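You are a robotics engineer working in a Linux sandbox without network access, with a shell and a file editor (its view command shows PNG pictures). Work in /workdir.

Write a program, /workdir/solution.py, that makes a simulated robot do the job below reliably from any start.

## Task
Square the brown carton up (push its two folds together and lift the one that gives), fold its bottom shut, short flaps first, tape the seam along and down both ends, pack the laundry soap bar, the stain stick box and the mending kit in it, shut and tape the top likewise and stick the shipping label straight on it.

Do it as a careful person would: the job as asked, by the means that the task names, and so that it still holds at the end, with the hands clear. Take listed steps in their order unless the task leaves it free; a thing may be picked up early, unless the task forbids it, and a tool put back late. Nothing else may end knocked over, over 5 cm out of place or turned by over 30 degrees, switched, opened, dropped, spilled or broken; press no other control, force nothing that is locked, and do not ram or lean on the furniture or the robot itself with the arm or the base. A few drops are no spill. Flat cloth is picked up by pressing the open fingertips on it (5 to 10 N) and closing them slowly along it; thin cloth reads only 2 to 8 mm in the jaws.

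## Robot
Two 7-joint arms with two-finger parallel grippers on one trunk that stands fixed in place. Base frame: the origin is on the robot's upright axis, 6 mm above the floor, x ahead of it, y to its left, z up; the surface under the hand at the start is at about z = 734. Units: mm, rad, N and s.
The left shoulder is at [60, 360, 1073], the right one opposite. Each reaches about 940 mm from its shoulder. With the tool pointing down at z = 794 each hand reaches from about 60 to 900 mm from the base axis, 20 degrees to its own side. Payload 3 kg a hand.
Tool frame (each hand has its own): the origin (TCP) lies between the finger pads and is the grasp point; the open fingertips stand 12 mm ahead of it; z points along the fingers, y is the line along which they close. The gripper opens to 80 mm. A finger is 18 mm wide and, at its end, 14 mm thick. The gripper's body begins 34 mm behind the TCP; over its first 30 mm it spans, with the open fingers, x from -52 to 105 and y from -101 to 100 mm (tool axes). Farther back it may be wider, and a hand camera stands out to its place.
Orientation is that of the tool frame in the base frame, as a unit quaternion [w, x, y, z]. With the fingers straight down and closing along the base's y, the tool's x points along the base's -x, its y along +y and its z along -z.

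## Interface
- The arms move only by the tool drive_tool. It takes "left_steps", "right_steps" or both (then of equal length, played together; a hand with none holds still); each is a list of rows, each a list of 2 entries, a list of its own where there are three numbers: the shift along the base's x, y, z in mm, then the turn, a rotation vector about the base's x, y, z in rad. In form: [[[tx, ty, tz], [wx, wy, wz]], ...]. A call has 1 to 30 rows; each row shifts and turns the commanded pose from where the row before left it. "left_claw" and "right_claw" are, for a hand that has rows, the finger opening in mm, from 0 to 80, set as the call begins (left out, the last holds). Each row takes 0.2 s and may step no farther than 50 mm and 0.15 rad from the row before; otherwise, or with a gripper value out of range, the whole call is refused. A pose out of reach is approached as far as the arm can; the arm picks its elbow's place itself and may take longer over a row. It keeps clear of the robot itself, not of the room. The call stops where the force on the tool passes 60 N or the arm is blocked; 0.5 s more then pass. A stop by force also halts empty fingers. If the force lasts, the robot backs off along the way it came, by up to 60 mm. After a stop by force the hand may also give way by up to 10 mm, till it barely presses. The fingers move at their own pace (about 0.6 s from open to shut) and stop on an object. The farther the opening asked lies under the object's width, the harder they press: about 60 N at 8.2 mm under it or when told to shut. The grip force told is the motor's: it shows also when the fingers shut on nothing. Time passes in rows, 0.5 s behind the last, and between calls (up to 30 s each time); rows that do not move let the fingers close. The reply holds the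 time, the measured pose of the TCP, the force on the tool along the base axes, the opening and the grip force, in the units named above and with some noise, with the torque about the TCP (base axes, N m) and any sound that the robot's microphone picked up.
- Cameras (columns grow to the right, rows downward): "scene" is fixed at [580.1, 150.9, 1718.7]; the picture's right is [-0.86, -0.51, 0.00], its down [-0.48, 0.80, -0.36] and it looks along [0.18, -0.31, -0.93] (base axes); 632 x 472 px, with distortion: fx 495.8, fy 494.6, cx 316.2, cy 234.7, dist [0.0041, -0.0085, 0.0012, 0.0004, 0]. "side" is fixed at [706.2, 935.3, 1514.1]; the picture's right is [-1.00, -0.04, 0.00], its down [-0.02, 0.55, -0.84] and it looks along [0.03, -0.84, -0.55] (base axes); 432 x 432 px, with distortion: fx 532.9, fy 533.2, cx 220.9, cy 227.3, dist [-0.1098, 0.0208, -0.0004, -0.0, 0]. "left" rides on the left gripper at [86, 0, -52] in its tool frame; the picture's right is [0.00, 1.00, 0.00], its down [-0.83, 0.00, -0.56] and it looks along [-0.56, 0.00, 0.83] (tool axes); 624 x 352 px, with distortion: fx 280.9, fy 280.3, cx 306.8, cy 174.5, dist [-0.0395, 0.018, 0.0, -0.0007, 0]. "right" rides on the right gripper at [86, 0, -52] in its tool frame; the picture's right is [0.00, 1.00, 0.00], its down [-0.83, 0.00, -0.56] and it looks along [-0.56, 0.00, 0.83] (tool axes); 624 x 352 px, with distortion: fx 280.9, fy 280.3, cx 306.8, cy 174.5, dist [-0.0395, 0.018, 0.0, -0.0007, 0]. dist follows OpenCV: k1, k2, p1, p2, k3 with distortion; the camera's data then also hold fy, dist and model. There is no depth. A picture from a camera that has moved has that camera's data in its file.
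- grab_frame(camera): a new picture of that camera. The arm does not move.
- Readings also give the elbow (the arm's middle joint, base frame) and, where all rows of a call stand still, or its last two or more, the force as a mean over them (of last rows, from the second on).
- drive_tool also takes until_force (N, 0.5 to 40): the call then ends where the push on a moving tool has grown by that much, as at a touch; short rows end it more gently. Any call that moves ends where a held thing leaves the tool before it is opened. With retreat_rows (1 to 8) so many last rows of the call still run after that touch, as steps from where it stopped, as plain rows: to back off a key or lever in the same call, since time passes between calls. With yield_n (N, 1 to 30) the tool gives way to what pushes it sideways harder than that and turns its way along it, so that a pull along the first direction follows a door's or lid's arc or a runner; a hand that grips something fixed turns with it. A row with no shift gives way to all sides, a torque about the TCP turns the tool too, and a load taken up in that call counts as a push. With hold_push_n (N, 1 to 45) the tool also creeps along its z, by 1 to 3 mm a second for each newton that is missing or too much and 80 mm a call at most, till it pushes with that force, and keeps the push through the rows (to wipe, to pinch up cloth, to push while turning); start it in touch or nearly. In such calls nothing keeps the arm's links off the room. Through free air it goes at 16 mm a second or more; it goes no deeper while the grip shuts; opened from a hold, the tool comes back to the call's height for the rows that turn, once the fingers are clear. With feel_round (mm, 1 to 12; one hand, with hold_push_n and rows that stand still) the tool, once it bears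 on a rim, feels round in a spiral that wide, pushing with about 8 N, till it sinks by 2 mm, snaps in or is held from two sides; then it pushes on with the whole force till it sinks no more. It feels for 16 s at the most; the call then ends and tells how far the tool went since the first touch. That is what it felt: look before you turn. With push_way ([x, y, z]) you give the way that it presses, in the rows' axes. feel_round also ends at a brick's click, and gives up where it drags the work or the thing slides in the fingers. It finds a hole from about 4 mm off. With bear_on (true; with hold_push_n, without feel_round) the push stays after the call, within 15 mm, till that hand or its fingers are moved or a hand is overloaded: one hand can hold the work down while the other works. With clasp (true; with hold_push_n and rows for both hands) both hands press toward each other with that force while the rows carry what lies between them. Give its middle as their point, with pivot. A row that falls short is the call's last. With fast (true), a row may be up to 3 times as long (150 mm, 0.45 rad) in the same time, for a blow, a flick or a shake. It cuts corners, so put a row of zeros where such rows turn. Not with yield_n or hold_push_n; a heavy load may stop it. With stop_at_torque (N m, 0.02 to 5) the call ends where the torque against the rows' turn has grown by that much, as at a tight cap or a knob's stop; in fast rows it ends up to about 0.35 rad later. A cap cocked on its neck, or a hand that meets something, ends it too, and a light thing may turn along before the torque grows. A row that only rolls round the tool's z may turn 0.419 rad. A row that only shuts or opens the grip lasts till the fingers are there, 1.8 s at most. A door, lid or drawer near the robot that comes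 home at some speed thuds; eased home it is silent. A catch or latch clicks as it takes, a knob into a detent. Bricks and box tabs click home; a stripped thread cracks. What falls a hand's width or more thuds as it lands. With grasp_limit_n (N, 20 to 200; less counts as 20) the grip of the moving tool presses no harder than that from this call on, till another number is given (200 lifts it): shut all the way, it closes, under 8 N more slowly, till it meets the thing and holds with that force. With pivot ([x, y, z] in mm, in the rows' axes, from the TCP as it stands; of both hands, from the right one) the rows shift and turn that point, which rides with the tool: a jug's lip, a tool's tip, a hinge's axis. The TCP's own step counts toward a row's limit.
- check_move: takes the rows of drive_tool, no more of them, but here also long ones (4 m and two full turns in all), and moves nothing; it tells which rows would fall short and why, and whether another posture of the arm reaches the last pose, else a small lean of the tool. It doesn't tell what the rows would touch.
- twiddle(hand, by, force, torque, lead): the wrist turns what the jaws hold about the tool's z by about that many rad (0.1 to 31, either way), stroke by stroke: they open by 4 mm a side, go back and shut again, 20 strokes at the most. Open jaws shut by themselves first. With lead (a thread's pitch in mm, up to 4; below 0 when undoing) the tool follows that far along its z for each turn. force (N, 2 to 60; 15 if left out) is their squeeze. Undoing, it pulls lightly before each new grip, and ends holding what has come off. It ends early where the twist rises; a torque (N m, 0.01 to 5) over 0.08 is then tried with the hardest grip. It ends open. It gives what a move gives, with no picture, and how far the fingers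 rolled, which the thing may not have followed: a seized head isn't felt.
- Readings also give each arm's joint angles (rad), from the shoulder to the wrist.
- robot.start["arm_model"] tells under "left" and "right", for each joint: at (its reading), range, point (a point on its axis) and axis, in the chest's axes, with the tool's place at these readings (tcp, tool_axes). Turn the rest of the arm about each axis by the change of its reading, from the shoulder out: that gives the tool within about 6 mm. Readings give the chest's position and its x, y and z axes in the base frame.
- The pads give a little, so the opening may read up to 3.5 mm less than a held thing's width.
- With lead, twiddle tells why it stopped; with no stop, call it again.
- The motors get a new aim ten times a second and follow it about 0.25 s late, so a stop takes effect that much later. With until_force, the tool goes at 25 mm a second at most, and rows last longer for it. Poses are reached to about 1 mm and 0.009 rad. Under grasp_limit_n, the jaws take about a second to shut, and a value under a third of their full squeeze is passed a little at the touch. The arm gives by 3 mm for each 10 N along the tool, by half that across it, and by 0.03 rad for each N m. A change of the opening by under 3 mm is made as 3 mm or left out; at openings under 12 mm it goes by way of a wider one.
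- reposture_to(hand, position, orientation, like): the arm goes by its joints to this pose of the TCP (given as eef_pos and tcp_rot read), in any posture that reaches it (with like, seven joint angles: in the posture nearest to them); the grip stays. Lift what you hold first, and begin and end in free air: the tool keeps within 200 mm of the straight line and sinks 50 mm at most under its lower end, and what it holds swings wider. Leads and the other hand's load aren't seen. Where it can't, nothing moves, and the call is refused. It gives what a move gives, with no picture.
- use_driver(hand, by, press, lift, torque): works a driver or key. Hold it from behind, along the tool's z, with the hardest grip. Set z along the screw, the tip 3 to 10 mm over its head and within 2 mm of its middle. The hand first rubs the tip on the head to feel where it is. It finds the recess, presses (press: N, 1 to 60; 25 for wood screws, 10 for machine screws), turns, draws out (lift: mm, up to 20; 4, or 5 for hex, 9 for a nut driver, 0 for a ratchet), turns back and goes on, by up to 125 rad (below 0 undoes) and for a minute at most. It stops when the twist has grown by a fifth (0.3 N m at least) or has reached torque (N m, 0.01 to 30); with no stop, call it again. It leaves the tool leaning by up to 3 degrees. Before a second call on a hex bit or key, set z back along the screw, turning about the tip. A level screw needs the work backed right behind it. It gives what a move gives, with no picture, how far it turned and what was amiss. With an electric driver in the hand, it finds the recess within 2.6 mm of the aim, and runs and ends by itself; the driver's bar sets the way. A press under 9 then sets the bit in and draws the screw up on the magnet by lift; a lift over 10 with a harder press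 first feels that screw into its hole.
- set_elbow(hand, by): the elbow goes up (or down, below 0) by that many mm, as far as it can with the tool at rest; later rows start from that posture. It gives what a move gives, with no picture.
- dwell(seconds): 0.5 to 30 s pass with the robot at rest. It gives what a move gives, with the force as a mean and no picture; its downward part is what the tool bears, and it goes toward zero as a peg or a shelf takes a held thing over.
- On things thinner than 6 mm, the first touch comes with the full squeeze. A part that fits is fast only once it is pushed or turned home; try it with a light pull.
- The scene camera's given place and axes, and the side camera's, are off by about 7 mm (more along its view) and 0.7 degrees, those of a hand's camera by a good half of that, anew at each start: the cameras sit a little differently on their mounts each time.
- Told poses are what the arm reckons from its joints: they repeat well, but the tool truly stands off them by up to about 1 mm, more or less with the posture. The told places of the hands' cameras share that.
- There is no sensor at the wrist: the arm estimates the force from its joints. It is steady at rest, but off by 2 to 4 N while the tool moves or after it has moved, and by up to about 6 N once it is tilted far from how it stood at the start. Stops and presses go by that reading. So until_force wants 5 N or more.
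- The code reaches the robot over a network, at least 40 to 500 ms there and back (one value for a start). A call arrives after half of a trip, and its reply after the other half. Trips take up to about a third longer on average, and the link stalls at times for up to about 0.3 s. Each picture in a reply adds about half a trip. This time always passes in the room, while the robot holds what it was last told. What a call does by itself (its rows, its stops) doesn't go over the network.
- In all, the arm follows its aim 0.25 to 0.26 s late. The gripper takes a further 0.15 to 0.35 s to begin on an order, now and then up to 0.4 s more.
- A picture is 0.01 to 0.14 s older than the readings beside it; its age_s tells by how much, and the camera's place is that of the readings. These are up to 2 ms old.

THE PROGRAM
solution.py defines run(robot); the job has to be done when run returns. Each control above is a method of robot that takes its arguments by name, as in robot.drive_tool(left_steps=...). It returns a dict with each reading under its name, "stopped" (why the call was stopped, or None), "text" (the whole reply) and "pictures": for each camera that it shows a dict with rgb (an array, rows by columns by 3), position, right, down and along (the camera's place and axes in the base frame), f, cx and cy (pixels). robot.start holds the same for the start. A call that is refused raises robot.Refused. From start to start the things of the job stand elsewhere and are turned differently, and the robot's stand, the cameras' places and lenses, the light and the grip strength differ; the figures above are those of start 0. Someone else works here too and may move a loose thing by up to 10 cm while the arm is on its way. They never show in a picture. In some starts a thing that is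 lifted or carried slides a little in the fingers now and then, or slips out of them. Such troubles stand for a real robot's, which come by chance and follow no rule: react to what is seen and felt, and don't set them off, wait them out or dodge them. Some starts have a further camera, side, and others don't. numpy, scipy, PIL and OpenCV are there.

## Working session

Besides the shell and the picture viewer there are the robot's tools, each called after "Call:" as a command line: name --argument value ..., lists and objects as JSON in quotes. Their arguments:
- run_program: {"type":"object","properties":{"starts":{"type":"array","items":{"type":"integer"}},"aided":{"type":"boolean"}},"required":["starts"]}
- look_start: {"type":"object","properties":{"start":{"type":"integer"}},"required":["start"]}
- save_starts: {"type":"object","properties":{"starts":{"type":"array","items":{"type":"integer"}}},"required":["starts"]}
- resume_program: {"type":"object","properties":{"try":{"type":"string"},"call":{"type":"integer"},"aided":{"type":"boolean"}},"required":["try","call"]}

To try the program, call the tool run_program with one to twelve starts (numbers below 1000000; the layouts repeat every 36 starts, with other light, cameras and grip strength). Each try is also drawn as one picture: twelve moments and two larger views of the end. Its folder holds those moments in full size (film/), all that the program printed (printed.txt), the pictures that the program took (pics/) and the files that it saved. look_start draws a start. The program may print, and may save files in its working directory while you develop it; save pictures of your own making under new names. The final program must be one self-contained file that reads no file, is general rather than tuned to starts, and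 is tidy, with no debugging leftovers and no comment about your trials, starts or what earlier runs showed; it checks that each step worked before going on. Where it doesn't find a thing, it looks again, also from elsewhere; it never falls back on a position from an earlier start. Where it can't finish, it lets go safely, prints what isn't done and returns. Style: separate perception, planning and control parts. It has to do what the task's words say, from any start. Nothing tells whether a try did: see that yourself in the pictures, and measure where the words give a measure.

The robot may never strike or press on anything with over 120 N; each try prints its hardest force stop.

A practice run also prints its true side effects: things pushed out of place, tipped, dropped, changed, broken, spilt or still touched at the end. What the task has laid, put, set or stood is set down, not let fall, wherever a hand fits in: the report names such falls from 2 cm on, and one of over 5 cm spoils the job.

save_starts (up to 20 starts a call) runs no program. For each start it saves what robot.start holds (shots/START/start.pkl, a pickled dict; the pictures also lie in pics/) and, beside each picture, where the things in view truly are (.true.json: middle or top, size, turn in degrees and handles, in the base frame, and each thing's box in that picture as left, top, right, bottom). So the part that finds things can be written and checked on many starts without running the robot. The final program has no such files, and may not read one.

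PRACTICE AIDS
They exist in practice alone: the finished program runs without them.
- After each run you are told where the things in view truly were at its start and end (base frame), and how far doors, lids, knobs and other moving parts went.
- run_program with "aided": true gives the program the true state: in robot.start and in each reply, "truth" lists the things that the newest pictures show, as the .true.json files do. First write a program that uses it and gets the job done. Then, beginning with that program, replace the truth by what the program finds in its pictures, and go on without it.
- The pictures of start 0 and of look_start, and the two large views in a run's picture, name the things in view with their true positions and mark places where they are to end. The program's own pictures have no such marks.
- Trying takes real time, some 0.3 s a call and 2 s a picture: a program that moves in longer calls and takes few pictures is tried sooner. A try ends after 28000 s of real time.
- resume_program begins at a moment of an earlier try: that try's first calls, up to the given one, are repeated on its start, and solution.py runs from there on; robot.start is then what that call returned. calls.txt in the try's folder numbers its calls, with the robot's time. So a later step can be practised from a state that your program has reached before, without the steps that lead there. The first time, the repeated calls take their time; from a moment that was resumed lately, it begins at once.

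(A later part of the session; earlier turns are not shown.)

```bash
cd /workdir && sed -n 1,400p src/25_plan.py
```

```text
# ----------------------------------------------------------------------------
# Planning II: reach, clearance, and the choice of places and grips
# ----------------------------------------------------------------------------

NO_LOAD = np.zeros((0, 4))

# Poses that a hand (or, with no hand, a thing) goes through; load holds balls (x, y, z, radius) that go along.
Stroke = namedtuple("Stroke", "hand poses gap load", defaults=(80, NO_LOAD))
Plan = namedtuple("Plan", "option strokes")

HAND_BALLS = np.array(
    [(0, y, -59, 22) for y in range(-80, 81, 20)] + [(0, y, -80, 30) for y in range(-72, 73, 36)]
    + [(x, y, -47, 10) for x in (-10, 10) for y in (-91, 91)]
    + [(-40, y, z, 13) for y in (-6, 6) for z in (-58, -72)]
    + [(95, 0, -69, 19), (60, 0, -82, 12), (-50, -50, -130, 18)] + [(0, 0, z, 44) for z in (-140, -175, -210, -240)],
                      float)
GUN_BALLS = vec((39, 9, 29, 58), (100, -35, 29, 32), (135, -42, 29, 32), (-135, -18, 29, 22))
HANGING_GUN_BALLS = vec((0, 0, 160, 100), (0, 0, 230, 100))
LABEL_BALLS = vec((-20, 0, 45, 25), (20, 0, 45, 25), (-20, 0, 90, 30), (20, 0, 90, 30))


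def finger_balls(gap):
    return np.array([(0, side * (gap / 2 + out), z, radius) for side in (1, -1)
                     for out, z, radius in ((7, 4, 9), (8, -9, 9.5), (12, -25, 13))])


def carried(balls, pose):
    return np.c_[pose(balls[:, :3]), balls[:, 3]]


def edge_balls(size, bottom):
    """Points along the edges of a box whose middle lies over the origin."""
    corners = block(*[(-side / 2, side / 2) for side in size[:2]], (bottom, bottom + size[2]))
    points = np.vstack([np.linspace(a, b, int(np.linalg.norm(b - a) / 25) + 2)
                        for a, b in itertools.combinations(corners, 2) if np.count_nonzero(a - b) == 1])
    return np.c_[points, np.full(len(points), 3.)]


class Box(namedtuple("Box", "pose low high rounding", defaults=(0,))):
    def distance(self, points):
        def outside(beyond):
            return np.linalg.norm(np.maximum(beyond, 0), axis=-1) + np.minimum(beyond.max(-1), 0)

        local = self.pose.local(points)
        beyond = np.maximum(self.low - local, local - self.high)
        return outside(np.stack([outside(beyond[..., :2]) - self.rounding, beyond[..., 2]], -1))


class Scene:
    """What is known of the table and the things on it."""

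    def __init__(self):
        self.table = 740.
        self.top = None
        self.poses = {}
        self.shapes = {name: [(size * (-.5, -.5, 0), size * (.5, .5, 1))] for name, size in GOODS.items()}
        self.shapes[CARTON] = [((-HALF_TUBE, RIGHT_FOLD, 0), (HALF_TUBE, LEFT_FOLD, 14))]
        self.shapes[GUN] = [((-153, -30, 0), (0, -6, 47)), (GUN_HUB * (1, 1, 0), GUN_HUB, 54),
                            ((50, -63, 0), (154, -18, 58))]
        self.shapes[LABEL] = [((-33, -60, 0), (85, 60, FEEDER_HEIGHT)), ((-65, -40, 70), (0, 40, 77))]

    def set_carton(self, pose, size):
        self.poses[CARTON] = pose
        self.shapes[CARTON] = [(np.multiply(size, (-.5, -.5, 0)), np.multiply(size, (.5, .5, 1)))]

    def obstacles(self, *without):
        boxes = [Box(pose, *shape) for name, pose in self.poses.items() if name not in without + (BOARD,)
                 for shape in self.shapes[name]]
        if BOARD in self.poses:
            boxes.append(Box(self.poses[BOARD] @ Pose(0 * X, turn(Y * rad(23))), (0, -240, -50), (150, 240, 310)))
        return boxes

    def in_the_open(self, point):
        """Whether a point lies over the table, and not at or behind the board."""
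        x, y, _ = self.poses[BOARD].local(point) if BOARD in self.poses else -X
        return self.overhang(Pose(point), (0, 0)) < 40 and (x < 0 or abs(y) > 300)

    def overhang(self, pose, size):
        """How far a corner of that footprint reaches over the table's edge; below 0 where none does."""
        corners = pose(block((-size[0] / 2, size[0] / 2), (-size[1] / 2, size[1] / 2), [0]))
        return -min(cv2.pointPolygonTest(self.top, (x, y), True) for x, y, _ in corners)


class Arm:
    """The kinematics of one arm, for many postures at once."""

    EASY = vec(.2, -.1, .1, 2.2, 0, 1, 0)

    def __init__(self, start, hand):
        model, chest = start["arm_model"][hand], Pose(start["chest position"], np.array(start["chest axes"]).T)
        self.zero = np.array(model["at"])
        self.low, self.high = np.array(model["range"]).T
        self.points, self.axes = chest(model["point"]), np.array([chest.R @ unit(axis) for axis in model["axis"]])
        self.tool = chest @ Pose(model["tcp"], np.array(model["tool_axes"]).T)
        self.crosses = np.array([np.cross(np.eye(3), axis) for axis in self.axes])

    def forward(self, joints):
        """The tool's places and rotations, and a point on each joint's axis with that axis."""
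        rotation, shift = np.tile(np.eye(3), (len(joints), 1, 1)), np.zeros((len(joints), 3))
        points, ways = np.empty((2, len(joints), 7, 3))
        for k, cross in enumerate(self.crosses):
            points[:, k], ways[:, k] = rotation @ self.points[k] + shift, rotation @ self.axes[k]
            angle = (joints[:, k] - self.zero[k])[:, None, None]
            rotation = rotation @ (np.eye(3) + np.sin(angle) * cross + (1 - np.cos(angle)) * (cross @ cross))
            shift = points[:, k] - rotation @ self.points[k]
        return rotation @ self.tool.p + shift, rotation @ self.tool.R, points, ways

    def solve(self, places, rotations, joints, rounds):
        """Postures for the poses, found from the given ones, and their slack; the last joint is left free."""
        middle, half = (self.low + self.high) / 2, (self.high - self.low) / 2
        for left in range(rounds, -1, -1):
            tool, rotation, points, ways = self.forward(joints)
            miss = np.c_[(places - tool) / 300, rotvec(rotations @ rotation.transpose(0, 2, 1))]
            if not left:
                break
            rates = np.concatenate([np.cross(ways, tool[:, None] - points) / 300, ways], 2)
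            jacobian = rates.transpose(0, 2, 1)
            ease = .4 * ((joints - middle) / half) ** 7 * (1, 1, 1, 1, 1, 1,
                                                           0) + .03 * (joints - self.EASY) * (1, 1, 1, 0, 0, 0, 0)
            ease = -ease[..., None] * (left > 4)
            step = (ease + rates
                    @ np.linalg.solve(jacobian @ rates + 2e-3 * np.eye(6), miss[..., None] - jacobian @ ease))[..., 0]
            joints = joints + step / np.maximum(1, np.abs(step).max(1, keepdims=True) / .35)
            joints[:, :6] = np.clip(joints[:, :6], self.low[:6], self.high[:6])
        slack = np.minimum(joints - self.low - (0, 0, 0, .5, 0, 0, 0), self.high - joints)[:, :6].min(1)
        return joints, np.where(300 * np.linalg.norm(miss, axis=1) < 3, slack, -1)

    def roll_to(self, rotations, joints):
        """The postures with their last joint turned as near to the rotations as it can bring them."""
        _, rotation, _, ways = self.forward(joints)
        rest = Rotation.from_matrix(rotations @ rotation.transpose(0, 2, 1)).as_quat()
        return joints + np.outer(wrap(2 * np.arctan2(np.sum(rest[:, :3] * ways[:, 6], 1), rest[:, 3])), np.eye(7)[6])

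    def follow(self, places, rotations):
        """Postures along each of several ways, and the least slack to a joint's limit on each."""
        postures, slack = self._follow_from(self.EASY, places, rotations)
        for twist in (1.5, -1.5):
            tight = np.flatnonzero(slack < .15)
            if len(tight):
                others, gained = self._follow_from(self.EASY + twist * np.eye(7)[4], places[tight], rotations[tight])
                better = gained > slack[tight] + .1
                postures[tight[better]], slack[tight[better]] = others[better], gained[better]
        return postures, slack

    def _follow_from(self, seed, places, rotations):
        joints, postures, slacks = np.tile(seed, (len(places), 1)), [], []
        for k in range(places.shape[1]):
            joints, slack = self.solve(places[:, k], rotations[:, k], self.roll_to(rotations[:, k], joints),
                                       14 if k else 30)
            postures.append(joints)
            slacks.append(slack)
        postures = np.stack(postures, 1)
        roll = postures[:, :, 6]
        off_middle = (roll.min(1) + roll.max(1) - self.low[6] - self.high[6]) / 2
        roll += (wrap(off_middle) - off_middle)[:, None]
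        return postures, np.min(slacks + [roll.min(1) - self.low[6], self.high[6] - roll.max(1)], 0)

    def wrist_balls(self, joints):
        """The middles of balls, 56 mm in radius, that fill the wrist and the forearm."""
        _, _, points, ways = self.forward(joints.reshape(-1, 7))
        wrist = [points[:, 4] + off * ways[:, 5] for off in (30, -15, -55, -90)]
        forearm = [points[:, 4] + part * (points[:, 3] - points[:, 4]) for part in (.25, .5, .75, 1)]
        return np.stack(wrist + forearm, 1).reshape(*joints.shape[:-1], -1, 3)

    def swung(self, joints, angle):
        """The postures, and their slack, with the elbow swung out till the third joint is at that angle."""
        places, rotations, _, _ = self.forward(joints)
        for _ in range(10):
            joints, slack = self.solve(places, rotations,
                                       joints + np.outer(np.clip(angle - joints[:, 2], -.3, .3), np.eye(7)[2]), 3)
        return joints, slack

    def bulges(self, joints):
        """The middles and radii of balls round the parts that may meet the other arm: elbow, wrist and fingers."""
        tool, _, points, ways = self.forward(joints.reshape(-1, 7))
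        balls = ([(points[:, 3] + off * ways[:, 3], 55) for off in (-60, 0, 60)]
                 + [(points[:, 4] - off * ways[:, 5], 50) for off in (0, 80)]
                 + [(tool + part * (points[:, 6] - tool), radius) for part, radius in ((0, 13), (1.6, 44), (2.4, 44))])
        middles, radii = zip(*balls)
        return np.stack(middles, 1).reshape(*joints.shape[:-1], -1, 3), np.array(radii)


def stacked(ways):
    return np.array([[pose.p for pose in way] for way in ways]), np.array([[pose.R for pose in way] for way in ways])


def slants(*leans):
    """The slants of a hand that points down: none, and each of the leans toward all sides."""
    return [0 * X] + [np.tan(rad(lean)) * vec(cos(way), sin(way), 0) for lean in leans for way in range(0, 360, 45)]


def shortfall(value, wanted):
    """A cost that grows as a value falls short of what is wanted, without bound below 0."""
    return np.where(value > 0, 3 * np.maximum(1 - value / wanted, 0) ** 2, np.inf)


class Planner:
    """Chooses, among the ways of doing a step, one within reach and clear of the other things."""

    SHEET, SHEET_MIDDLE = vec(2 * HALF_TUBE, LEFT_FOLD - RIGHT_FOLD, 10), Pose(Y * (LEFT_FOLD + RIGHT_FOLD) / 2)
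    TUBE = vec(2 * HALF_TUBE, 2 * HALF_LONG, 2 * HALF_WIDE)
    STANDING = vec(2 * HALF_LONG, 2 * HALF_WIDE, OPEN_HEIGHT)

    def __init__(self, start, scene):
        self.arms = {hand: Arm(start, hand) for hand in HANDS}
        self.scene = scene

    def _room(self, centres, radii, obstacles, floor=True):
        gaps = [box.distance(centres)
                for box in obstacles] + [centres[..., 2] - self.scene.table + (20 if floor else 1e3)]
        return (np.min(gaps, 0) - radii).min(-1)

    def _hand_room(self, stroke, places, rotations, obstacles, floor=True):
        """The clearance of a hand and its load at each of the poses."""
        def centres(balls):
            return places[..., None, :] + balls[:, :3] @ np.swapaxes(rotations, -1, -2)

        if stroke.hand is None:
            return self._room(centres(stroke.load), stroke.load[:, 3], obstacles, floor=False)
        light = np.r_[finger_balls(stroke.gap), stroke.load]
        return np.minimum(self._room(centres(light), light[:, 3], obstacles, floor=False),
                          self._room(centres(HAND_BALLS), HAND_BALLS[:, 3], obstacles, floor))

    def _arm_cost(self, strokes, obstacles):
        costs = np.zeros(len(strokes))
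        for hand, arm in self.arms.items():
            own = [k for k, stroke in enumerate(strokes) if stroke.hand == hand]
            if own:
                postures, slack = arm.follow(*stacked([strokes[k].poses for k in own]))
                room = self._room(arm.wrist_balls(postures), 62, obstacles).min(1)
                costs[own] = shortfall(slack - .03, .4) + shortfall(room, 25)
        return costs

    def choose(self, options, strokes_of, obstacles, cost_of=lambda option: 0, room=20, least=0):
        """The option that costs least, counting tight clearance and tight reach, as a plan; or None."""
        options = list(options)
        costs = np.array([cost_of(option) for option in options], float)
        plans = {k: strokes_of(options[k]) for k in np.flatnonzero(np.isfinite(costs))}

        def charge(batch, cost_of_strokes):
            for number in range(len(plans[batch[0]])):
                batch = [k for k in batch if np.isfinite(costs[k])]
                if batch:
                    costs[batch] += cost_of_strokes([plans[k][number] for k in batch])

        def hand_cost(strokes):
            ways = stacked([stroke.poses for stroke in strokes])
            return shortfall(self._hand_room(strokes[0], *ways, obstacles).min(1) - least, room)

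        if plans:
            charge(list(plans), hand_cost)
        order, done, best = np.argsort(costs), 0, np.inf
        while done < len(order) and costs[order[done]] < best - .3:
            charge(order[done:done + 150], lambda strokes: self._arm_cost(strokes, obstacles))
            done += 150
            best = costs[order[:done]].min()
        if not np.isfinite(best):
            return None
        winner = order[np.argmin(costs[order[:done]])]
        return Plan(options[winner], plans[winner])

    def _body_room(self, stroke, postures, obstacles):
        """The clearance of the hand, its load and the arm in each of the postures."""
        arm = self.arms[stroke.hand]
        places, rotations, _, _ = arm.forward(postures)
        low = np.r_[[(0, 0, 0, FINGERTIP)], stroke.load]
        heights = places[:, 2:] + rotations[:, 2] @ low[:, :3].T - low[:, 3] - self.scene.table
        return np.min([self._hand_room(stroke, places, rotations, obstacles), heights.min(1),
                       self._room(arm.wrist_balls(postures), 56, obstacles)], 0)

    def route(self, stroke, start, joints, obstacles):
        """A way up, across and down to the stroke's first pose, and the posture wanted before going down.

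        The way across is lifted to clear the things, and bent toward the shoulder to stay within reach.
        """
        arm, goal = self.arms[stroke.hand], stroke.poses[0]
        wanted = arm.follow(*stacked([stroke.poses]))[0][0, 0]
        parts = np.r_[0, 0, np.linspace(0, 1, 13), 1, 1]
        seeds = joints + np.outer(parts, wanted - joints)
        rotations = arm.forward(seeds)[1]
        rotations[:3], rotations[-3:] = start.R, goal.R
        lifts, bends = np.array(list(itertools.product(range(0, 401, 25), (0, 60, 140))), float).T
        line = start.p + np.outer(parts, goal.p - start.p)
        inward = np.outer(np.sqrt(4 * parts * (1 - parts)), unit((arm.points[1] - line.mean(0)) * (1, 1, 0)))
        places = line + bends[:, None, None] * inward
        places[:, 2:-2, 2] = np.maximum(places[:, 2:-2, 2], min(start.p[2], goal.p[2]) + lifts[:, None])
        places[:, [1, -2]] = (places[:, [0, -1]] + places[:, [2, -3]]) / 2
        postures, slack = arm.solve(places.reshape(-1, 3), np.tile(rotations, (len(lifts), 1, 1)),
                                    np.tile(seeds, (len(lifts), 1)), 20)
        room = self._body_room(stroke, postures, obstacles).reshape(len(lifts), -1)
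        postures, slack = postures.reshape(len(lifts), -1, 7), slack.reshape(len(lifts), -1)
        sweep = np.linalg.norm((goal.p - start.p)[:2]) + 100 * np.linalg.norm(rotvec(goal.R @ start.R.T))
        needed = np.minimum(30, np.minimum(room[0, 0] + .3 * sweep * parts, room[0, -1] + .3 * sweep * (1 - parts)))
        cost = (lifts + bends) / 400 + np.maximum(needed - room, 0).max(1) / 15 + np.maximum(-room, 0).max(1)
        best = np.argmin(cost + 3 * (slack < 0).sum(1) + .3 * (slack < .1).sum(1))
        return [Pose(p, R) for p, R in zip(places[best, 2:-2], rotations[2:-2])], postures[best, -3]

    def can_swing(self, stroke, joints, wanted, obstacles):
        """Whether the arm can go by its joints from one posture to the other without touching anything."""
        room = self._body_room(stroke, np.linspace(joints, wanted, 15), obstacles)
        return room.min() > min(25, room[0] - 3, room[-1] - 3)

    def viewpoint(self, hand, target, azimuths, pitch, distance, obstacles):
        """A stroke to where the hand's camera sees the target, or None; earlier azimuths are preferred."""
        plan = self.choose(itertools.product(range(len(azimuths)), (0, 12, -12, 24), (1, 1.2, 1.45)),
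                           lambda o: [Stroke(hand, [viewing(target, azimuths[o[0]], pitch + o[1], distance * o[2])])],
                           obstacles, lambda o: o[0] / 4 + abs(o[1]) / 30 + 2 * o[2], room=50)
        return plan and plan.strokes[0]

    def table_touch(self, is_bare):
        """Where a hand can feel the table's height."""
        spots = [pose for pose in self._places([0], (200, 400), 40)
                 if self.scene.overhang(pose, (70, 70)) < 0 and is_bare(pose(block((-25, 0, 25), (-25, 0, 25), [0])))]
        return self.choose(itertools.product(HANDS, spots), lambda o: [Stroke(o[0], [pressing(o[1].p, 0)], 14)],
                           self.scene.obstacles(), lambda o: self._distance(o[0], o[1].p) / 500, least=12)

    def dragging_carton(self, shift):
        """The press on the flat carton by which it is drawn along the table."""
        carton = self.scene.poses[CARTON]
        plan = self.choose(itertools.product(HANDS, range(-120, 61, 30)),
                           lambda o: [Stroke(o[0], [carton @ pressing(vec(0, -60, 14) + part * shift, o[1])
                                                    for part in (0, 1)], 50)],
                           self.scene.obstacles(CARTON), lambda o: abs(o[1]) / 200)
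        return plan and Plan((carton @ Pose(shift), 14), plan.strokes)

    def pushing_carton(self, carton, shift, without=()):
        """The push on an edge by which the flat carton slides along one of its axes."""
        def strokes_of(option):
            push, gap = pushing(self.SHEET, np.degrees(np.arctan2(shift[1], shift[0])), *option[1:])
            return [Stroke(option[0], [carton @ self.SHEET_MIDDLE @ (push + by)
                                       for by in (0 * X, shift + PUSH_PLAY * unit(shift))], gap)]

        plan = self.choose(itertools.product(HANDS, (0, 180), (-15, 0, 15, 30, 50)), strokes_of,
                           self.scene.obstacles(CARTON, *without), lambda o: abs(o[2]) / 30, room=10, least=3)
        return plan and Plan((carton @ Pose(shift), 0), plan.strokes)

    def _squaring_strokes(self, carton, x, slide):
        stages = [raising(x, 2, slide, 16)] + [raising(x, angle, slide) for angle in (15, 33, 50, 65, 80)]
        tube = carton @ Pose(-Y * slide)
        return [Stroke("left", [carton @ stage["left"] for stage in stages] + [tube @ backing(x, 100)], 36),
                Stroke("right", [carton @ stage["right"] for stage in stages] + [tube @ racking(x, 135)])]

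    def squaring(self, shifts, without=()):
        """How far the flat carton is shifted first, where the hands push its folds, and how far it slides as it opens."""
        carton, sheet, middle = self.scene.poses[CARTON], self.SHEET, self.SHEET_MIDDLE

        def strokes_of(option):
            shift, x, slide = option
            tube = carton @ Pose(shift - Y * slide)
            return ([Stroke(None, [carton @ Pose(part * shift) @ middle for part in (.5, 1)],
                            load=edge_balls(sheet - 10, 10))]
                    + self._squaring_strokes(carton @ Pose(shift), x, slide)
                    + self._tumble_strokes(tube, tube, self.TUBE, *self.TUBE_GRIPS[0]))

        def cost_of(option):
            shift, x, slide = option
            pose = carton @ Pose(shift)
            shifting = 1 + np.linalg.norm(shift) / 150 + shortfall(80 - self.scene.overhang(pose @ middle, sheet), 50)
            return abs(x) / 40 + slide / 150 + (shifting if shift.any() else 0)

        return self.choose(itertools.product(shifts, (0, -12, 12), (100, 130, 160)), strokes_of,
                           self.scene.obstacles(CARTON, *without), cost_of, room=10, least=5)

    def making_room(self, by_edges):
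        """The fewest loose things that have to be moved aside for squaring, the strokes that they bar, and the carton's moves.

        The carton is drawn by its top, or else pushed by its edges, along x first.
        """
        carton = self.scene.poses[CARTON]

        def can_go(start, shift):
            return not (by_edges and shift.any()) or self.pushing_carton(start, shift, without)

        for without in (names for count in range(5) for names in itertools.combinations((GUN, *GOODS), count)):
            shifts = [vec(x, y, 0) for x in range(-120, 41, 20) if can_go(carton, x * X)
                      for y in range(-60, 21, 10) if can_go(carton @ Pose(x * X), y * Y)]
            if plan := self.squaring(shifts, without):
                shift = plan.option[0]
                parts = [(carton, shift * X), (carton @ Pose(shift * X), shift * Y)]
                moves = [self.pushing_carton(*part, without) for part in parts if by_edges and part[1].any()]
                return without, plan.strokes + [move.strokes[0]
                                                for move in moves], moves or [self.dragging_carton(shift)]
        raise Failure("there is no room to square the carton")

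    def room_left_by(self, name, pose, strokes):
        """The clearance that a thing at that pose leaves to the strokes."""
        boxes = [Box(pose, *shape) for shape in self.scene.shapes[name]]
        return min(self._hand_room(stroke, *stacked([stroke.poses]), boxes, floor=False).min() for stroke in strokes)

    def _places(self, yaws, reach=(120, 150), pitch=30):
        """Poses on the table round the carton's present place."""
        x, y, _ = self.scene.poses[CARTON].p
        return [flat(x + dx, y + dy, self.scene.table, rad(yaw)) for dx in np.arange(-reach[0], reach[0] + 1, pitch)
                for dy in np.arange(-reach[1], reach[1] + 1, pitch) for yaw in yaws]

    def _place_cost(self, pose, size):
        return (shortfall(22 - self.scene.overhang(pose, size), 35)
                + np.linalg.norm(pose.p - self.scene.poses[CARTON].p) / 600)
```

```bash
cd /workdir && sed -n '401,$p' src/25_plan.py
```

```text
    def _footprint(self, *poses):
        return Stroke(None, poses, load=edge_balls(self.STANDING * (1, 1, 0), 20))

    def _distance(self, hand, point):
        return np.linalg.norm((point - self.arms[hand].points[1])[:2])

    def short_flap_facing(self, hand, pose):
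        """A hand that has far to reach turns its camera away, so as to lean toward the robot."""
        return -1 if self._distance(hand, pose(X * SIDE[hand] * 130)) > 690 else 1

    def _short_flap_strokes(self, pose, height):
        return [Stroke(hand, [pose @ on_short_flap(hand, self.short_flap_facing(hand, pose), height, angle)
                              for angle in (-20, 90, 165)]) for hand in HANDS]

    def _tumble_strokes(self, start, goal, size, way, contact, roll):
        middles = tumbling(start, goal, size, way, 0)[::2]
        grip = Pose(contact, turn(Y * rad(roll)))
        return [Stroke(None, middles[1:], load=edge_balls(size, -size[2] / 2))] + [
            Stroke(hand, [middle @ grip @ clasping(hand, size[1] / 2 + off)
                          for middle, off in zip(middles[:1] + middles + middles[-1:], (20, 0, 0, 0, 0, 20))], 30)
            for hand in HANDS]

    TUBE_GRIPS = [(1, vec(-22, 0, 50), -45), (1, vec(-25, 0, 55), -75)]

    def standing_up(self):
        """How the tube is clasped by its end walls and where it is stood, bottom up."""
        tube = self.scene.poses[CARTON]

        def strokes_of(option):
            return (self._tumble_strokes(tube, option[0], self.TUBE, *option[1:])
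                    + self._short_flap_strokes(option[0] @ flat(0, 0, 0, np.pi / 2), OPEN_HEIGHT))

        goals = self._places((-10, 0, 15, 30), (80, 80), 40) + [tube]
        return self.choose([(goal, *grip) for goal in goals for grip in self.TUBE_GRIPS], strokes_of,
                           self.scene.obstacles(CARTON),
                           lambda o: self._place_cost(o[0], self.TUBE[::-1]) + abs(o[0].yaw))

    FLIP_CONTACTS = (vec(-35, 0, 55), vec(-40, 0, 40))

    def flipping(self, half, way=None):
        """One of the two quarter turns, clasped by the long walls, that turn the carton over."""
        start, size = self.scene.poses[CARTON], self.STANDING[::-1] if half else self.STANDING
        goals = self._places((-10, 0, 10), (60, 30)) + [start]
        options = [(goal, sense, self.FLIP_CONTACTS[half] * (sense, 1, 1), roll - 45 * sense)
                   for goal in goals for sense in ([way] if way else (1, -1)) for roll in (-45, -20, 0)]
        return self.choose(options, lambda o: self._tumble_strokes(start, o[0], size, *o[1:]),
                           self.scene.obstacles(CARTON), lambda o: self._place_cost(o[0], size[::-1]))

    def tape_stroke(self, carton, height, hold):
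        way = TAPE_APPROACH + TAPE_UP[-1:] + TAPE_ALONG + TAPE_ROUND[-1:] + TAPE_DOWN[-1:] + TAPE_LEAVE
        poses = [(carton + Z * height) @ gun_at(*station) @ hold for station in way]
        return Stroke("right", poses, 22, carried(GUN_BALLS, hold.inverse()))

    def gun_grip(self):
        """How the gun is held; the plan's option is the hand's pose in the gun's frame."""
        gun = self.scene.poses[GUN]
        holds = {holding_gun(back, lean): abs(lean - 15) / 10
                 for back, lean in ((0, 0), (0, 8), (0, 15), (22, 22), (26, 32))}
        return self.choose(holds, lambda hold: [Stroke("right", [gun @ hold + Z * up for up in (90, 0, 150)], 56)],
                           self.scene.obstacles(GUN), holds.get)

    def gun_flipping(self):
        """How and where a gun that lies plate up is turned over."""
        gun = self.scene.poses[GUN]
        places = [flat(x, y, self.scene.table, rad(yaw))
                  for x in range(540, 721, 45) for y in range(-640, -399, 40) for yaw in (-40, 0, 40)]

        def strokes_of(option):
            ways = gun_flip(gun, *option)
            return [Stroke(None, option[:1], load=GUN_BALLS), Stroke("right", ways[0][::2] + ways[1][::3], 56)]

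        def cost_of(option):
            return abs(option[0].yaw) + abs(option[2]) / 30 + shortfall(-self.scene.overhang(option[0], (310, 130)), 40)

        options = [(place, facing, lean)
                   for place in places for facing in (1, -1) for lean in (0, 25, -25) if (facing, lean) != (1, -25)]
        return self.choose(options, strokes_of, self.scene.obstacles(GUN), cost_of, room=50)

    def gun_aside(self, strokes):
        """Where the gun can lie, within reach, without hindering the strokes."""
        gun, hold = self.scene.poses[GUN], self.gun_grip_apart()[0]
        places = [flat(*gun.p + (x, y, 0), yaw)
                  for x in range(-100, 41, 20) for y in range(-260, -19, 20) for yaw in (0, gun.yaw)]

        def cost_of(place):
            return (np.linalg.norm(place.p - gun.p) / 200 + shortfall(self.room_left_by(GUN, place, strokes) - 10, 25)
                    + shortfall(-self.scene.overhang(place, (180, 120)), 20))

        return self.choose(places,
                           lambda place: [Stroke("right", [place @ hold], 56, carried(GUN_BALLS, hold.inverse()))],
                           self.scene.obstacles(GUN), cost_of)

    # The third joints' angles that keep the elbows out of the other arm's way during taping.
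    ELBOWS = {"left": 1.2, "right": .15}

    def _arms_apart(self, tops, holding, ways):
        """For each place of the carton's top, the least gap between the left arm, holding it, and the right arm on its way."""
        left, right = self.arms["left"], self.arms["right"]
        postures = left.follow(*stacked([[top @ holding] for top in tops]))[0][:, 0]
        still, still_radii = left.bulges(left.swung(postures, self.ELBOWS["left"])[0])
        moving, moving_radii = right.bulges(right.follow(*stacked(ways))[0])
        gaps = np.linalg.norm(still[:, None, :, None] - moving[:, :, None], axis=-1) - still_radii[:,
                                                                                                   None] - moving_radii
        return gaps.min((1, 2, 3))

    def _crowding(self, tops, hold, grip):
        def ways(stations):
            return [[top @ gun_at(*station) @ hold for station in stations] for top in tops]

        straddled = np.minimum(self._arms_apart(tops, straddling(0), ways(TAPE_UP + TAPE_ON[1:])),
                               self._arms_apart(tops, straddling(0), [grip.poses]))
        steadied = self._arms_apart(tops, steadying("left", 0), ways([(x, 7, 12) for x in (20, -20, -60)] + TAPE_ALONG))
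        return shortfall(straddled - 15, 70) + shortfall(steadied - 20, 45)

    def taping_place(self, height):
        """Where the carton stands, seam toward the robot, to have its long flaps shut and taped."""
        hold, grip = self.gun_grip_apart()

        def beside_gun(pose):
            strokes = [self._footprint(pose),
                       Stroke("left", [pose @ straddling(height + 80), pose @ steadying("left", height)])]
            strokes += [Stroke(hand, [pose @ on_long_flap(hand, height, angle) for angle in (-20, 95)], 60)
                        for hand in HANDS]
            if height == OPEN_HEIGHT:
                return strokes + self._tumble_strokes(pose, flat(*pose.p, 0), self.STANDING, 1, self.FLIP_CONTACTS[0],
                                                      -65)[1:]
            return strokes + [Stroke("left", [(pose + Z * height) @ step for step in laying(0)[::6]], 0)]

        def cost_of(pose):
            room = min(self._room_beside(pose, height + 50, grip),
                       self.room_left_by(GUN, self.scene.poses[GUN], beside_gun(pose)))
            return self._place_cost(pose, self.STANDING) + shortfall(room, 20) + (height == SHUT_HEIGHT
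                                                                                  and self._peeling_cost(pose, -15))

        def best(places):
            shoulder = Box(Pose(self.arms["right"].points[1]), (0, 0, -350), (0, 0, 50), girth)
            places = [pose + X * max(over - 18, 0)
                      for pose in places if (over := self.scene.overhang(pose, self.STANDING)) < 48]
            costs = {pose: cost for pose in places if np.isfinite(cost := cost_of(pose))}
            crowding = costs and dict(zip(costs, self._crowding([pose + Z * height for pose in costs], hold, grip)))
            return self.choose(costs, lambda pose: [self.tape_stroke(pose, height, hold)] + beside_gun(pose),
                               self.scene.obstacles(CARTON, GUN) + [shoulder],
                               lambda pose: costs[pose] + crowding[pose])

        for girth, yaws, pitch in ((105, range(-30, 21, 10), 30), (100, range(-25, 21, 5), 15),
                                   (80, range(-25, 21, 5), 15)):
            if plan := best(self._places(yaws, (150, 210), pitch)):
                return best([plan.option @ flat(x, y, 0, rad(yaw))
                             for x, y, yaw in block((0, -10, 10), (0, -15, 15), (0, -5, 5))])
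        return None

    def gun_grip_apart(self):
        carton = self.scene.poses.pop(CARTON)
        plan = self.gun_grip()
        self.scene.poses[CARTON] = carton
        if plan is None:
            raise Failure("the tape gun is out of reach")
        return plan.option, plan.strokes[0]

    def _room_beside(self, carton, height, stroke):
        box = Box(carton, (-HALF_LONG, -HALF_WIDE, 0), (HALF_LONG, HALF_WIDE, height))
        return self._hand_room(stroke, *stacked([stroke.poses]), [box]).min()

    def packing_place(self):
        """Where the open carton stands to be packed and have its short flaps folded, and which hand packs."""
        goods = [self.scene.poses[name].p + 20 * Z for name in GOODS if name in self.scene.poses]

        def strokes_of(option):
            pose, hand = option
            return ([self._footprint(pose)] + self._short_flap_strokes(pose, SHUT_HEIGHT)
                    + [Stroke(hand, [pose @ step for count in (0, 1) for step in stowing(STICK, count, hand)[::5]],
                              50)])

        def cost_of(option):
            pose, hand = option
            box = Box(pose, -self.STANDING * (.5, .5, 0), self.STANDING * (.5, .5, 1))
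            return (self._place_cost(pose, self.STANDING) + abs(pose.yaw - np.pi / 2) / 2
                    + shortfall(770 - self._distance(hand, pose.p), 10)
                    + shortfall(960 - self._distance("left", pose.p), 10)
                    + sum(shortfall(box.distance(good), 170) + max(self._distance(hand, good) - 790, 0) / 150
                          + max(110 - box.distance(good + 150 * unit(self.arms[hand].points[1] - good)), 0) / 100
                          for good in goods))

        return self.choose(itertools.product(self._places((75, 90, 105, 120)), HANDS), strokes_of,
                           self.scene.obstacles(CARTON), cost_of)

    def turning(self, goal, height):
        """How the carton, pinched by a long flap, is slid and turned to the goal."""
        start, obstacles = self.scene.poses[CARTON], self.scene.obstacles(CARTON)
        nearer = wrap(goal.yaw - start.yaw, np.pi)

        def way_of(via, angle):
            turned = [flat(*via.p, start.yaw + part * angle) for part in np.linspace(0, 1, 9)]
            return [start] + turned + [Pose(goal.p, turned[-1].R)]

        def strokes_of(option):
            way, hand, side, facing = option
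            return [Stroke(hand, [pose @ pinching_flap(side, facing, height) for pose in way], 50)]

        def cost_of(way):
            detour = np.linalg.norm(way[1].p - start.p) + np.linalg.norm(way[1].p - goal.p)
            return detour / 400 + shortfall(60 - max(self.scene.overhang(pose, self.STANDING) for pose in way[1::2]),
                                            60)

        for angle in (nearer, nearer - np.copysign(np.pi, nearer)):
            ways = [way_of(via, angle) for via in self._places([0], (100, 140), 20)]
            plan = self.choose(ways, lambda way: [self._footprint(*way[1:-1])], obstacles, cost_of)
            for hand in ("right", "left") if plan else ():
                pinch = self.choose(itertools.product([plan.option], [hand], (1, -1), (1, -1)), strokes_of, obstacles)
                if pinch:
                    return pinch
        return None

    # How a good is gripped: from which end, at what lean of the hand, and with how much play in the jaws.
    GRIPS = {name: [(end, lean, play) for lean in leans for end in (0, np.pi) for play in (20, 12)]
             for name, leans in ((SOAP, (12, 4, -4)), (STICK, (12, 6)), (KIT, (12, 4)))}

    def _grip_stroke(self, hand, name, pose, end, lean, play):
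        pose = pose @ flat(0, 0, 0, end)
        way = [eyeing_good(name)] + [holding_good(name, lean) + Z * up for up in (40, 0)]
        return Stroke(hand, [pose @ step for step in way], GOODS[name][1] + play)

    def good_grip(self, hand, name):
        return self.choose(self.GRIPS[name], lambda o: [self._grip_stroke(hand, name, self.scene.poses[name], *o)],
                           self.scene.obstacles(name), lambda o: -o[1] / 15 - o[2] / 20, room=10, least=4)

    def toppling(self, name):
        """How a thing that stands on a narrow face is pushed over, if possible onto its usual one."""
        pose = self.scene.poses[name]
        middle = pose(*GUN_HUB[:2], GUN_GRASP[2]) if name == GUN else pose(Z * GOODS[name] / 2)
        top = middle + .66 * Z * (middle[2] - self.scene.table)
        obstacles = self.scene.obstacles(name)
        rooms = {side: self._room(middle - 75 * side * pose.R.T[2:], 0, obstacles, floor=False) for side in (1, -1)}
        costs = {side: (side < 0) + max(50 - room, 0) / 15 if name == GUN else max(110 - room, 0) / 15
                 for side, room in rooms.items()}

        def strokes_of(option):
            side, hand, yaw, slant = option
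            return [Stroke(hand, toppling(top, -side * pose.R[:, 2], yaw, slant), 14)]

        sides = [side for side, cost in costs.items() if name != GUN or cost < 3]
        return self.choose(itertools.product(sides, HANDS, range(-90, 91, 30), slants(20, 40)), strokes_of, obstacles,
                           lambda o: costs[o[0]] + np.linalg.norm(o[3]))

    def dragging_free(self, packer, name):
        """How a good that the packing hand cannot take is drawn to where it can."""
        return self._dragging(name, self.GRIPS[name][::2],
                              lambda pose, grip: [self._grip_stroke(packer, name, pose, *grip)],
                              lambda pose, grip: -grip[1] / 30)

    def dragging_gun(self):
        """How a gun that cannot be taken where it has fallen is drawn to where both ends of its handle can."""
        def strokes_there(gun, _):
            ends = [Pose(gun(GUN_GRASP + X * x), turn(Z * gun.yaw) @ DOWN) for x in (25, -120)]
            return [Stroke("right", [end + shift for end in ends for shift in (25 * end.R[:, 1], -25 * end.R[:, 1])])]

        return self._dragging(GUN, [None], strokes_there, lambda gun, _: abs(gun.yaw) / 2)

    def dragging_aside(self, name, strokes):
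        """How a good is drawn out of the way of the strokes."""
        return self._dragging(name, [None], lambda pose, _: [],
                              lambda pose, _: shortfall(self.room_left_by(name, pose, strokes) - 12, 10))

    def _dragging(self, name, variants, strokes_there, cost_there):
        """Gives the thing's goal and the force with which it is pressed down on its way there.

        A good is pushed from behind if that will do. Else the thing is pressed on and drawn: straight, else turned on
        its way; at last it may nudge the goods along.
        """
        pose = self.scene.poses[name]
        if name == GUN:
            size, outline, spots = vec(200, 120, 56), GUN_BALLS - (0, 0, 0, 18), vec((20, -5, 0), (20, -28, 0),
                                                                                     (20, 35, 0), (80, -15, 0))
            if abs(pose.R[2, 2]) < .5:
                size[2], spots = pose(GUN_BALLS[0, :3])[2] + 53 - self.scene.table, GUN_BALLS[:1, :3]
        else:
            size, outline, spots = GOODS[name], edge_balls(GOODS[name] * (1, 1, 0), 10), block((0, -24, 24), [0], [0])

        def strokes_of(option):
            goal, variant = option
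            return [Stroke(None, [pose.toward(goal, part) for part in np.linspace(.2, 1, 5)],
                           load=outline)] + strokes_there(goal, variant)

        def cost_of(option):
            goal, variant = option
            return np.linalg.norm(goal.p - pose.p) / 80 + cost_there(goal, variant) + shortfall(-self.scene.overhang(goal, size), 15)

        def press_of(option):
            hand, yaw, slant, spot = option
            press = pose.inverse() @ pressing(vec(*pose(spot)[:2], self.scene.table + size[2]), yaw, slant)
            return [Stroke(hand, [pose.toward(plan.option[0], part) @ press for part in (0, .5, 1)], 14)]

        def press_cost(option):
            _, yaw, slant, spot = option
            return abs(yaw) / 300 + 1.3 * slant.any() + np.linalg.norm(spot - spots[0]) / 30

        def push_of(option):
            goal, variant, hand, *manner = option
            push, gap = pushing(GOODS[name], *manner)
            return [Stroke(hand, [pose @ push, goal @ push + PUSH_PLAY * unit(goal.p - pose.p)],
                           gap)] + strokes_of((goal, variant))

        for ways in () if name == GUN else ((90, 270), (0, 180)):
            manners = itertools.product(variants, HANDS, ways, (0, 180), (-8, 0, 12))
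            pushes = [(pose @ Pose(length * vec(cos(way), sin(way), 0)), variant, hand, way, flip, lean)
                      for variant, hand, way, flip, lean in manners for length in range(30, 181, 30)]
            if plan := self.choose(pushes, push_of, self.scene.obstacles(name), lambda o: cost_of(o[:2]) + o[5] / 10,
                                   room=18, least=4):
                return Plan((plan.option[0], 0), plan.strokes[:1])
        places = [pose.p + length * vec(cos(way), sin(way), 0)
                  for length in range(30, 271, 30) for way in range(0, 360, 15)]
        presses = list(itertools.product(HANDS, range(-180, 180, 20), slants(13), spots))
        for without, turns in itertools.product(([name], [name, *GOODS]), ([0], [-.7, .7])):
            goals = [Pose(place, turn(Z * angle) @ pose.R) for place in places for angle in turns]
            obstacles = self.scene.obstacles(*without)
            plan = self.choose(itertools.product(goals, variants), strokes_of, obstacles, cost_of, room=18)
            press = plan and self.choose(presses, press_of, obstacles, press_cost)
            if press:
                return Plan((plan.option[0], 12 if name == GUN else 6), press.strokes)
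        return None

    def label_spot(self):
        return self.scene.poses[CARTON] @ Pose((0, 44, SHUT_HEIGHT))

    def _peeling(self, swing, *onward):
        return Stroke("left", [*(self.scene.poses[LABEL] @ pose for pose in peeling(swing)), *onward], 24)

    def _peeling_cost(self, carton, swing):
        return max(15 - self._room_beside(carton, SHUT_HEIGHT, self._peeling(swing)), 0) / 5

    def labelling(self):
        """How far the left hand is swung aside as it peels and lays the label."""
        return self.choose(range(-45, 46, 5),
                           lambda swing: [self._peeling(swing, *(self.label_spot() @ pose for pose in laying(swing)))],
                           self.scene.obstacles(CARTON, LABEL),
                           lambda swing: abs(swing) / 60 + self._peeling_cost(self.scene.poses[CARTON], swing))

    def steadying_beside(self, obstacles):
        """Where the right hand holds the shut carton down while the left one is over it."""
        top = self.scene.poses[CARTON] + Z * SHUT_HEIGHT
        return self.choose(itertools.product(range(20, 101, 40), (30, 45, 60)),
                           lambda o: [Stroke("right",
                                             [top @ (steadying("right", up, o[1]) + o[0] * X) for up in (40, 0)])],
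                           obstacles, room=60)

    def smoothing(self, label):
        """Which hand presses the laid label down, piece by piece."""
        def strokes_of(option):
            hand, lean = option
            slant = sin(lean) * unit(-label.local(self.arms[hand].points[1]) * (1, 1, 0))
            return [Stroke(hand, [label @ pressing(X * x, 0, slant) for x in (38, 0, -25, -45)], 24)]

        return self.choose(itertools.product(HANDS, (0, 15)), strokes_of, self.scene.obstacles(CARTON),
                           lambda o: o[1] / 15)
```

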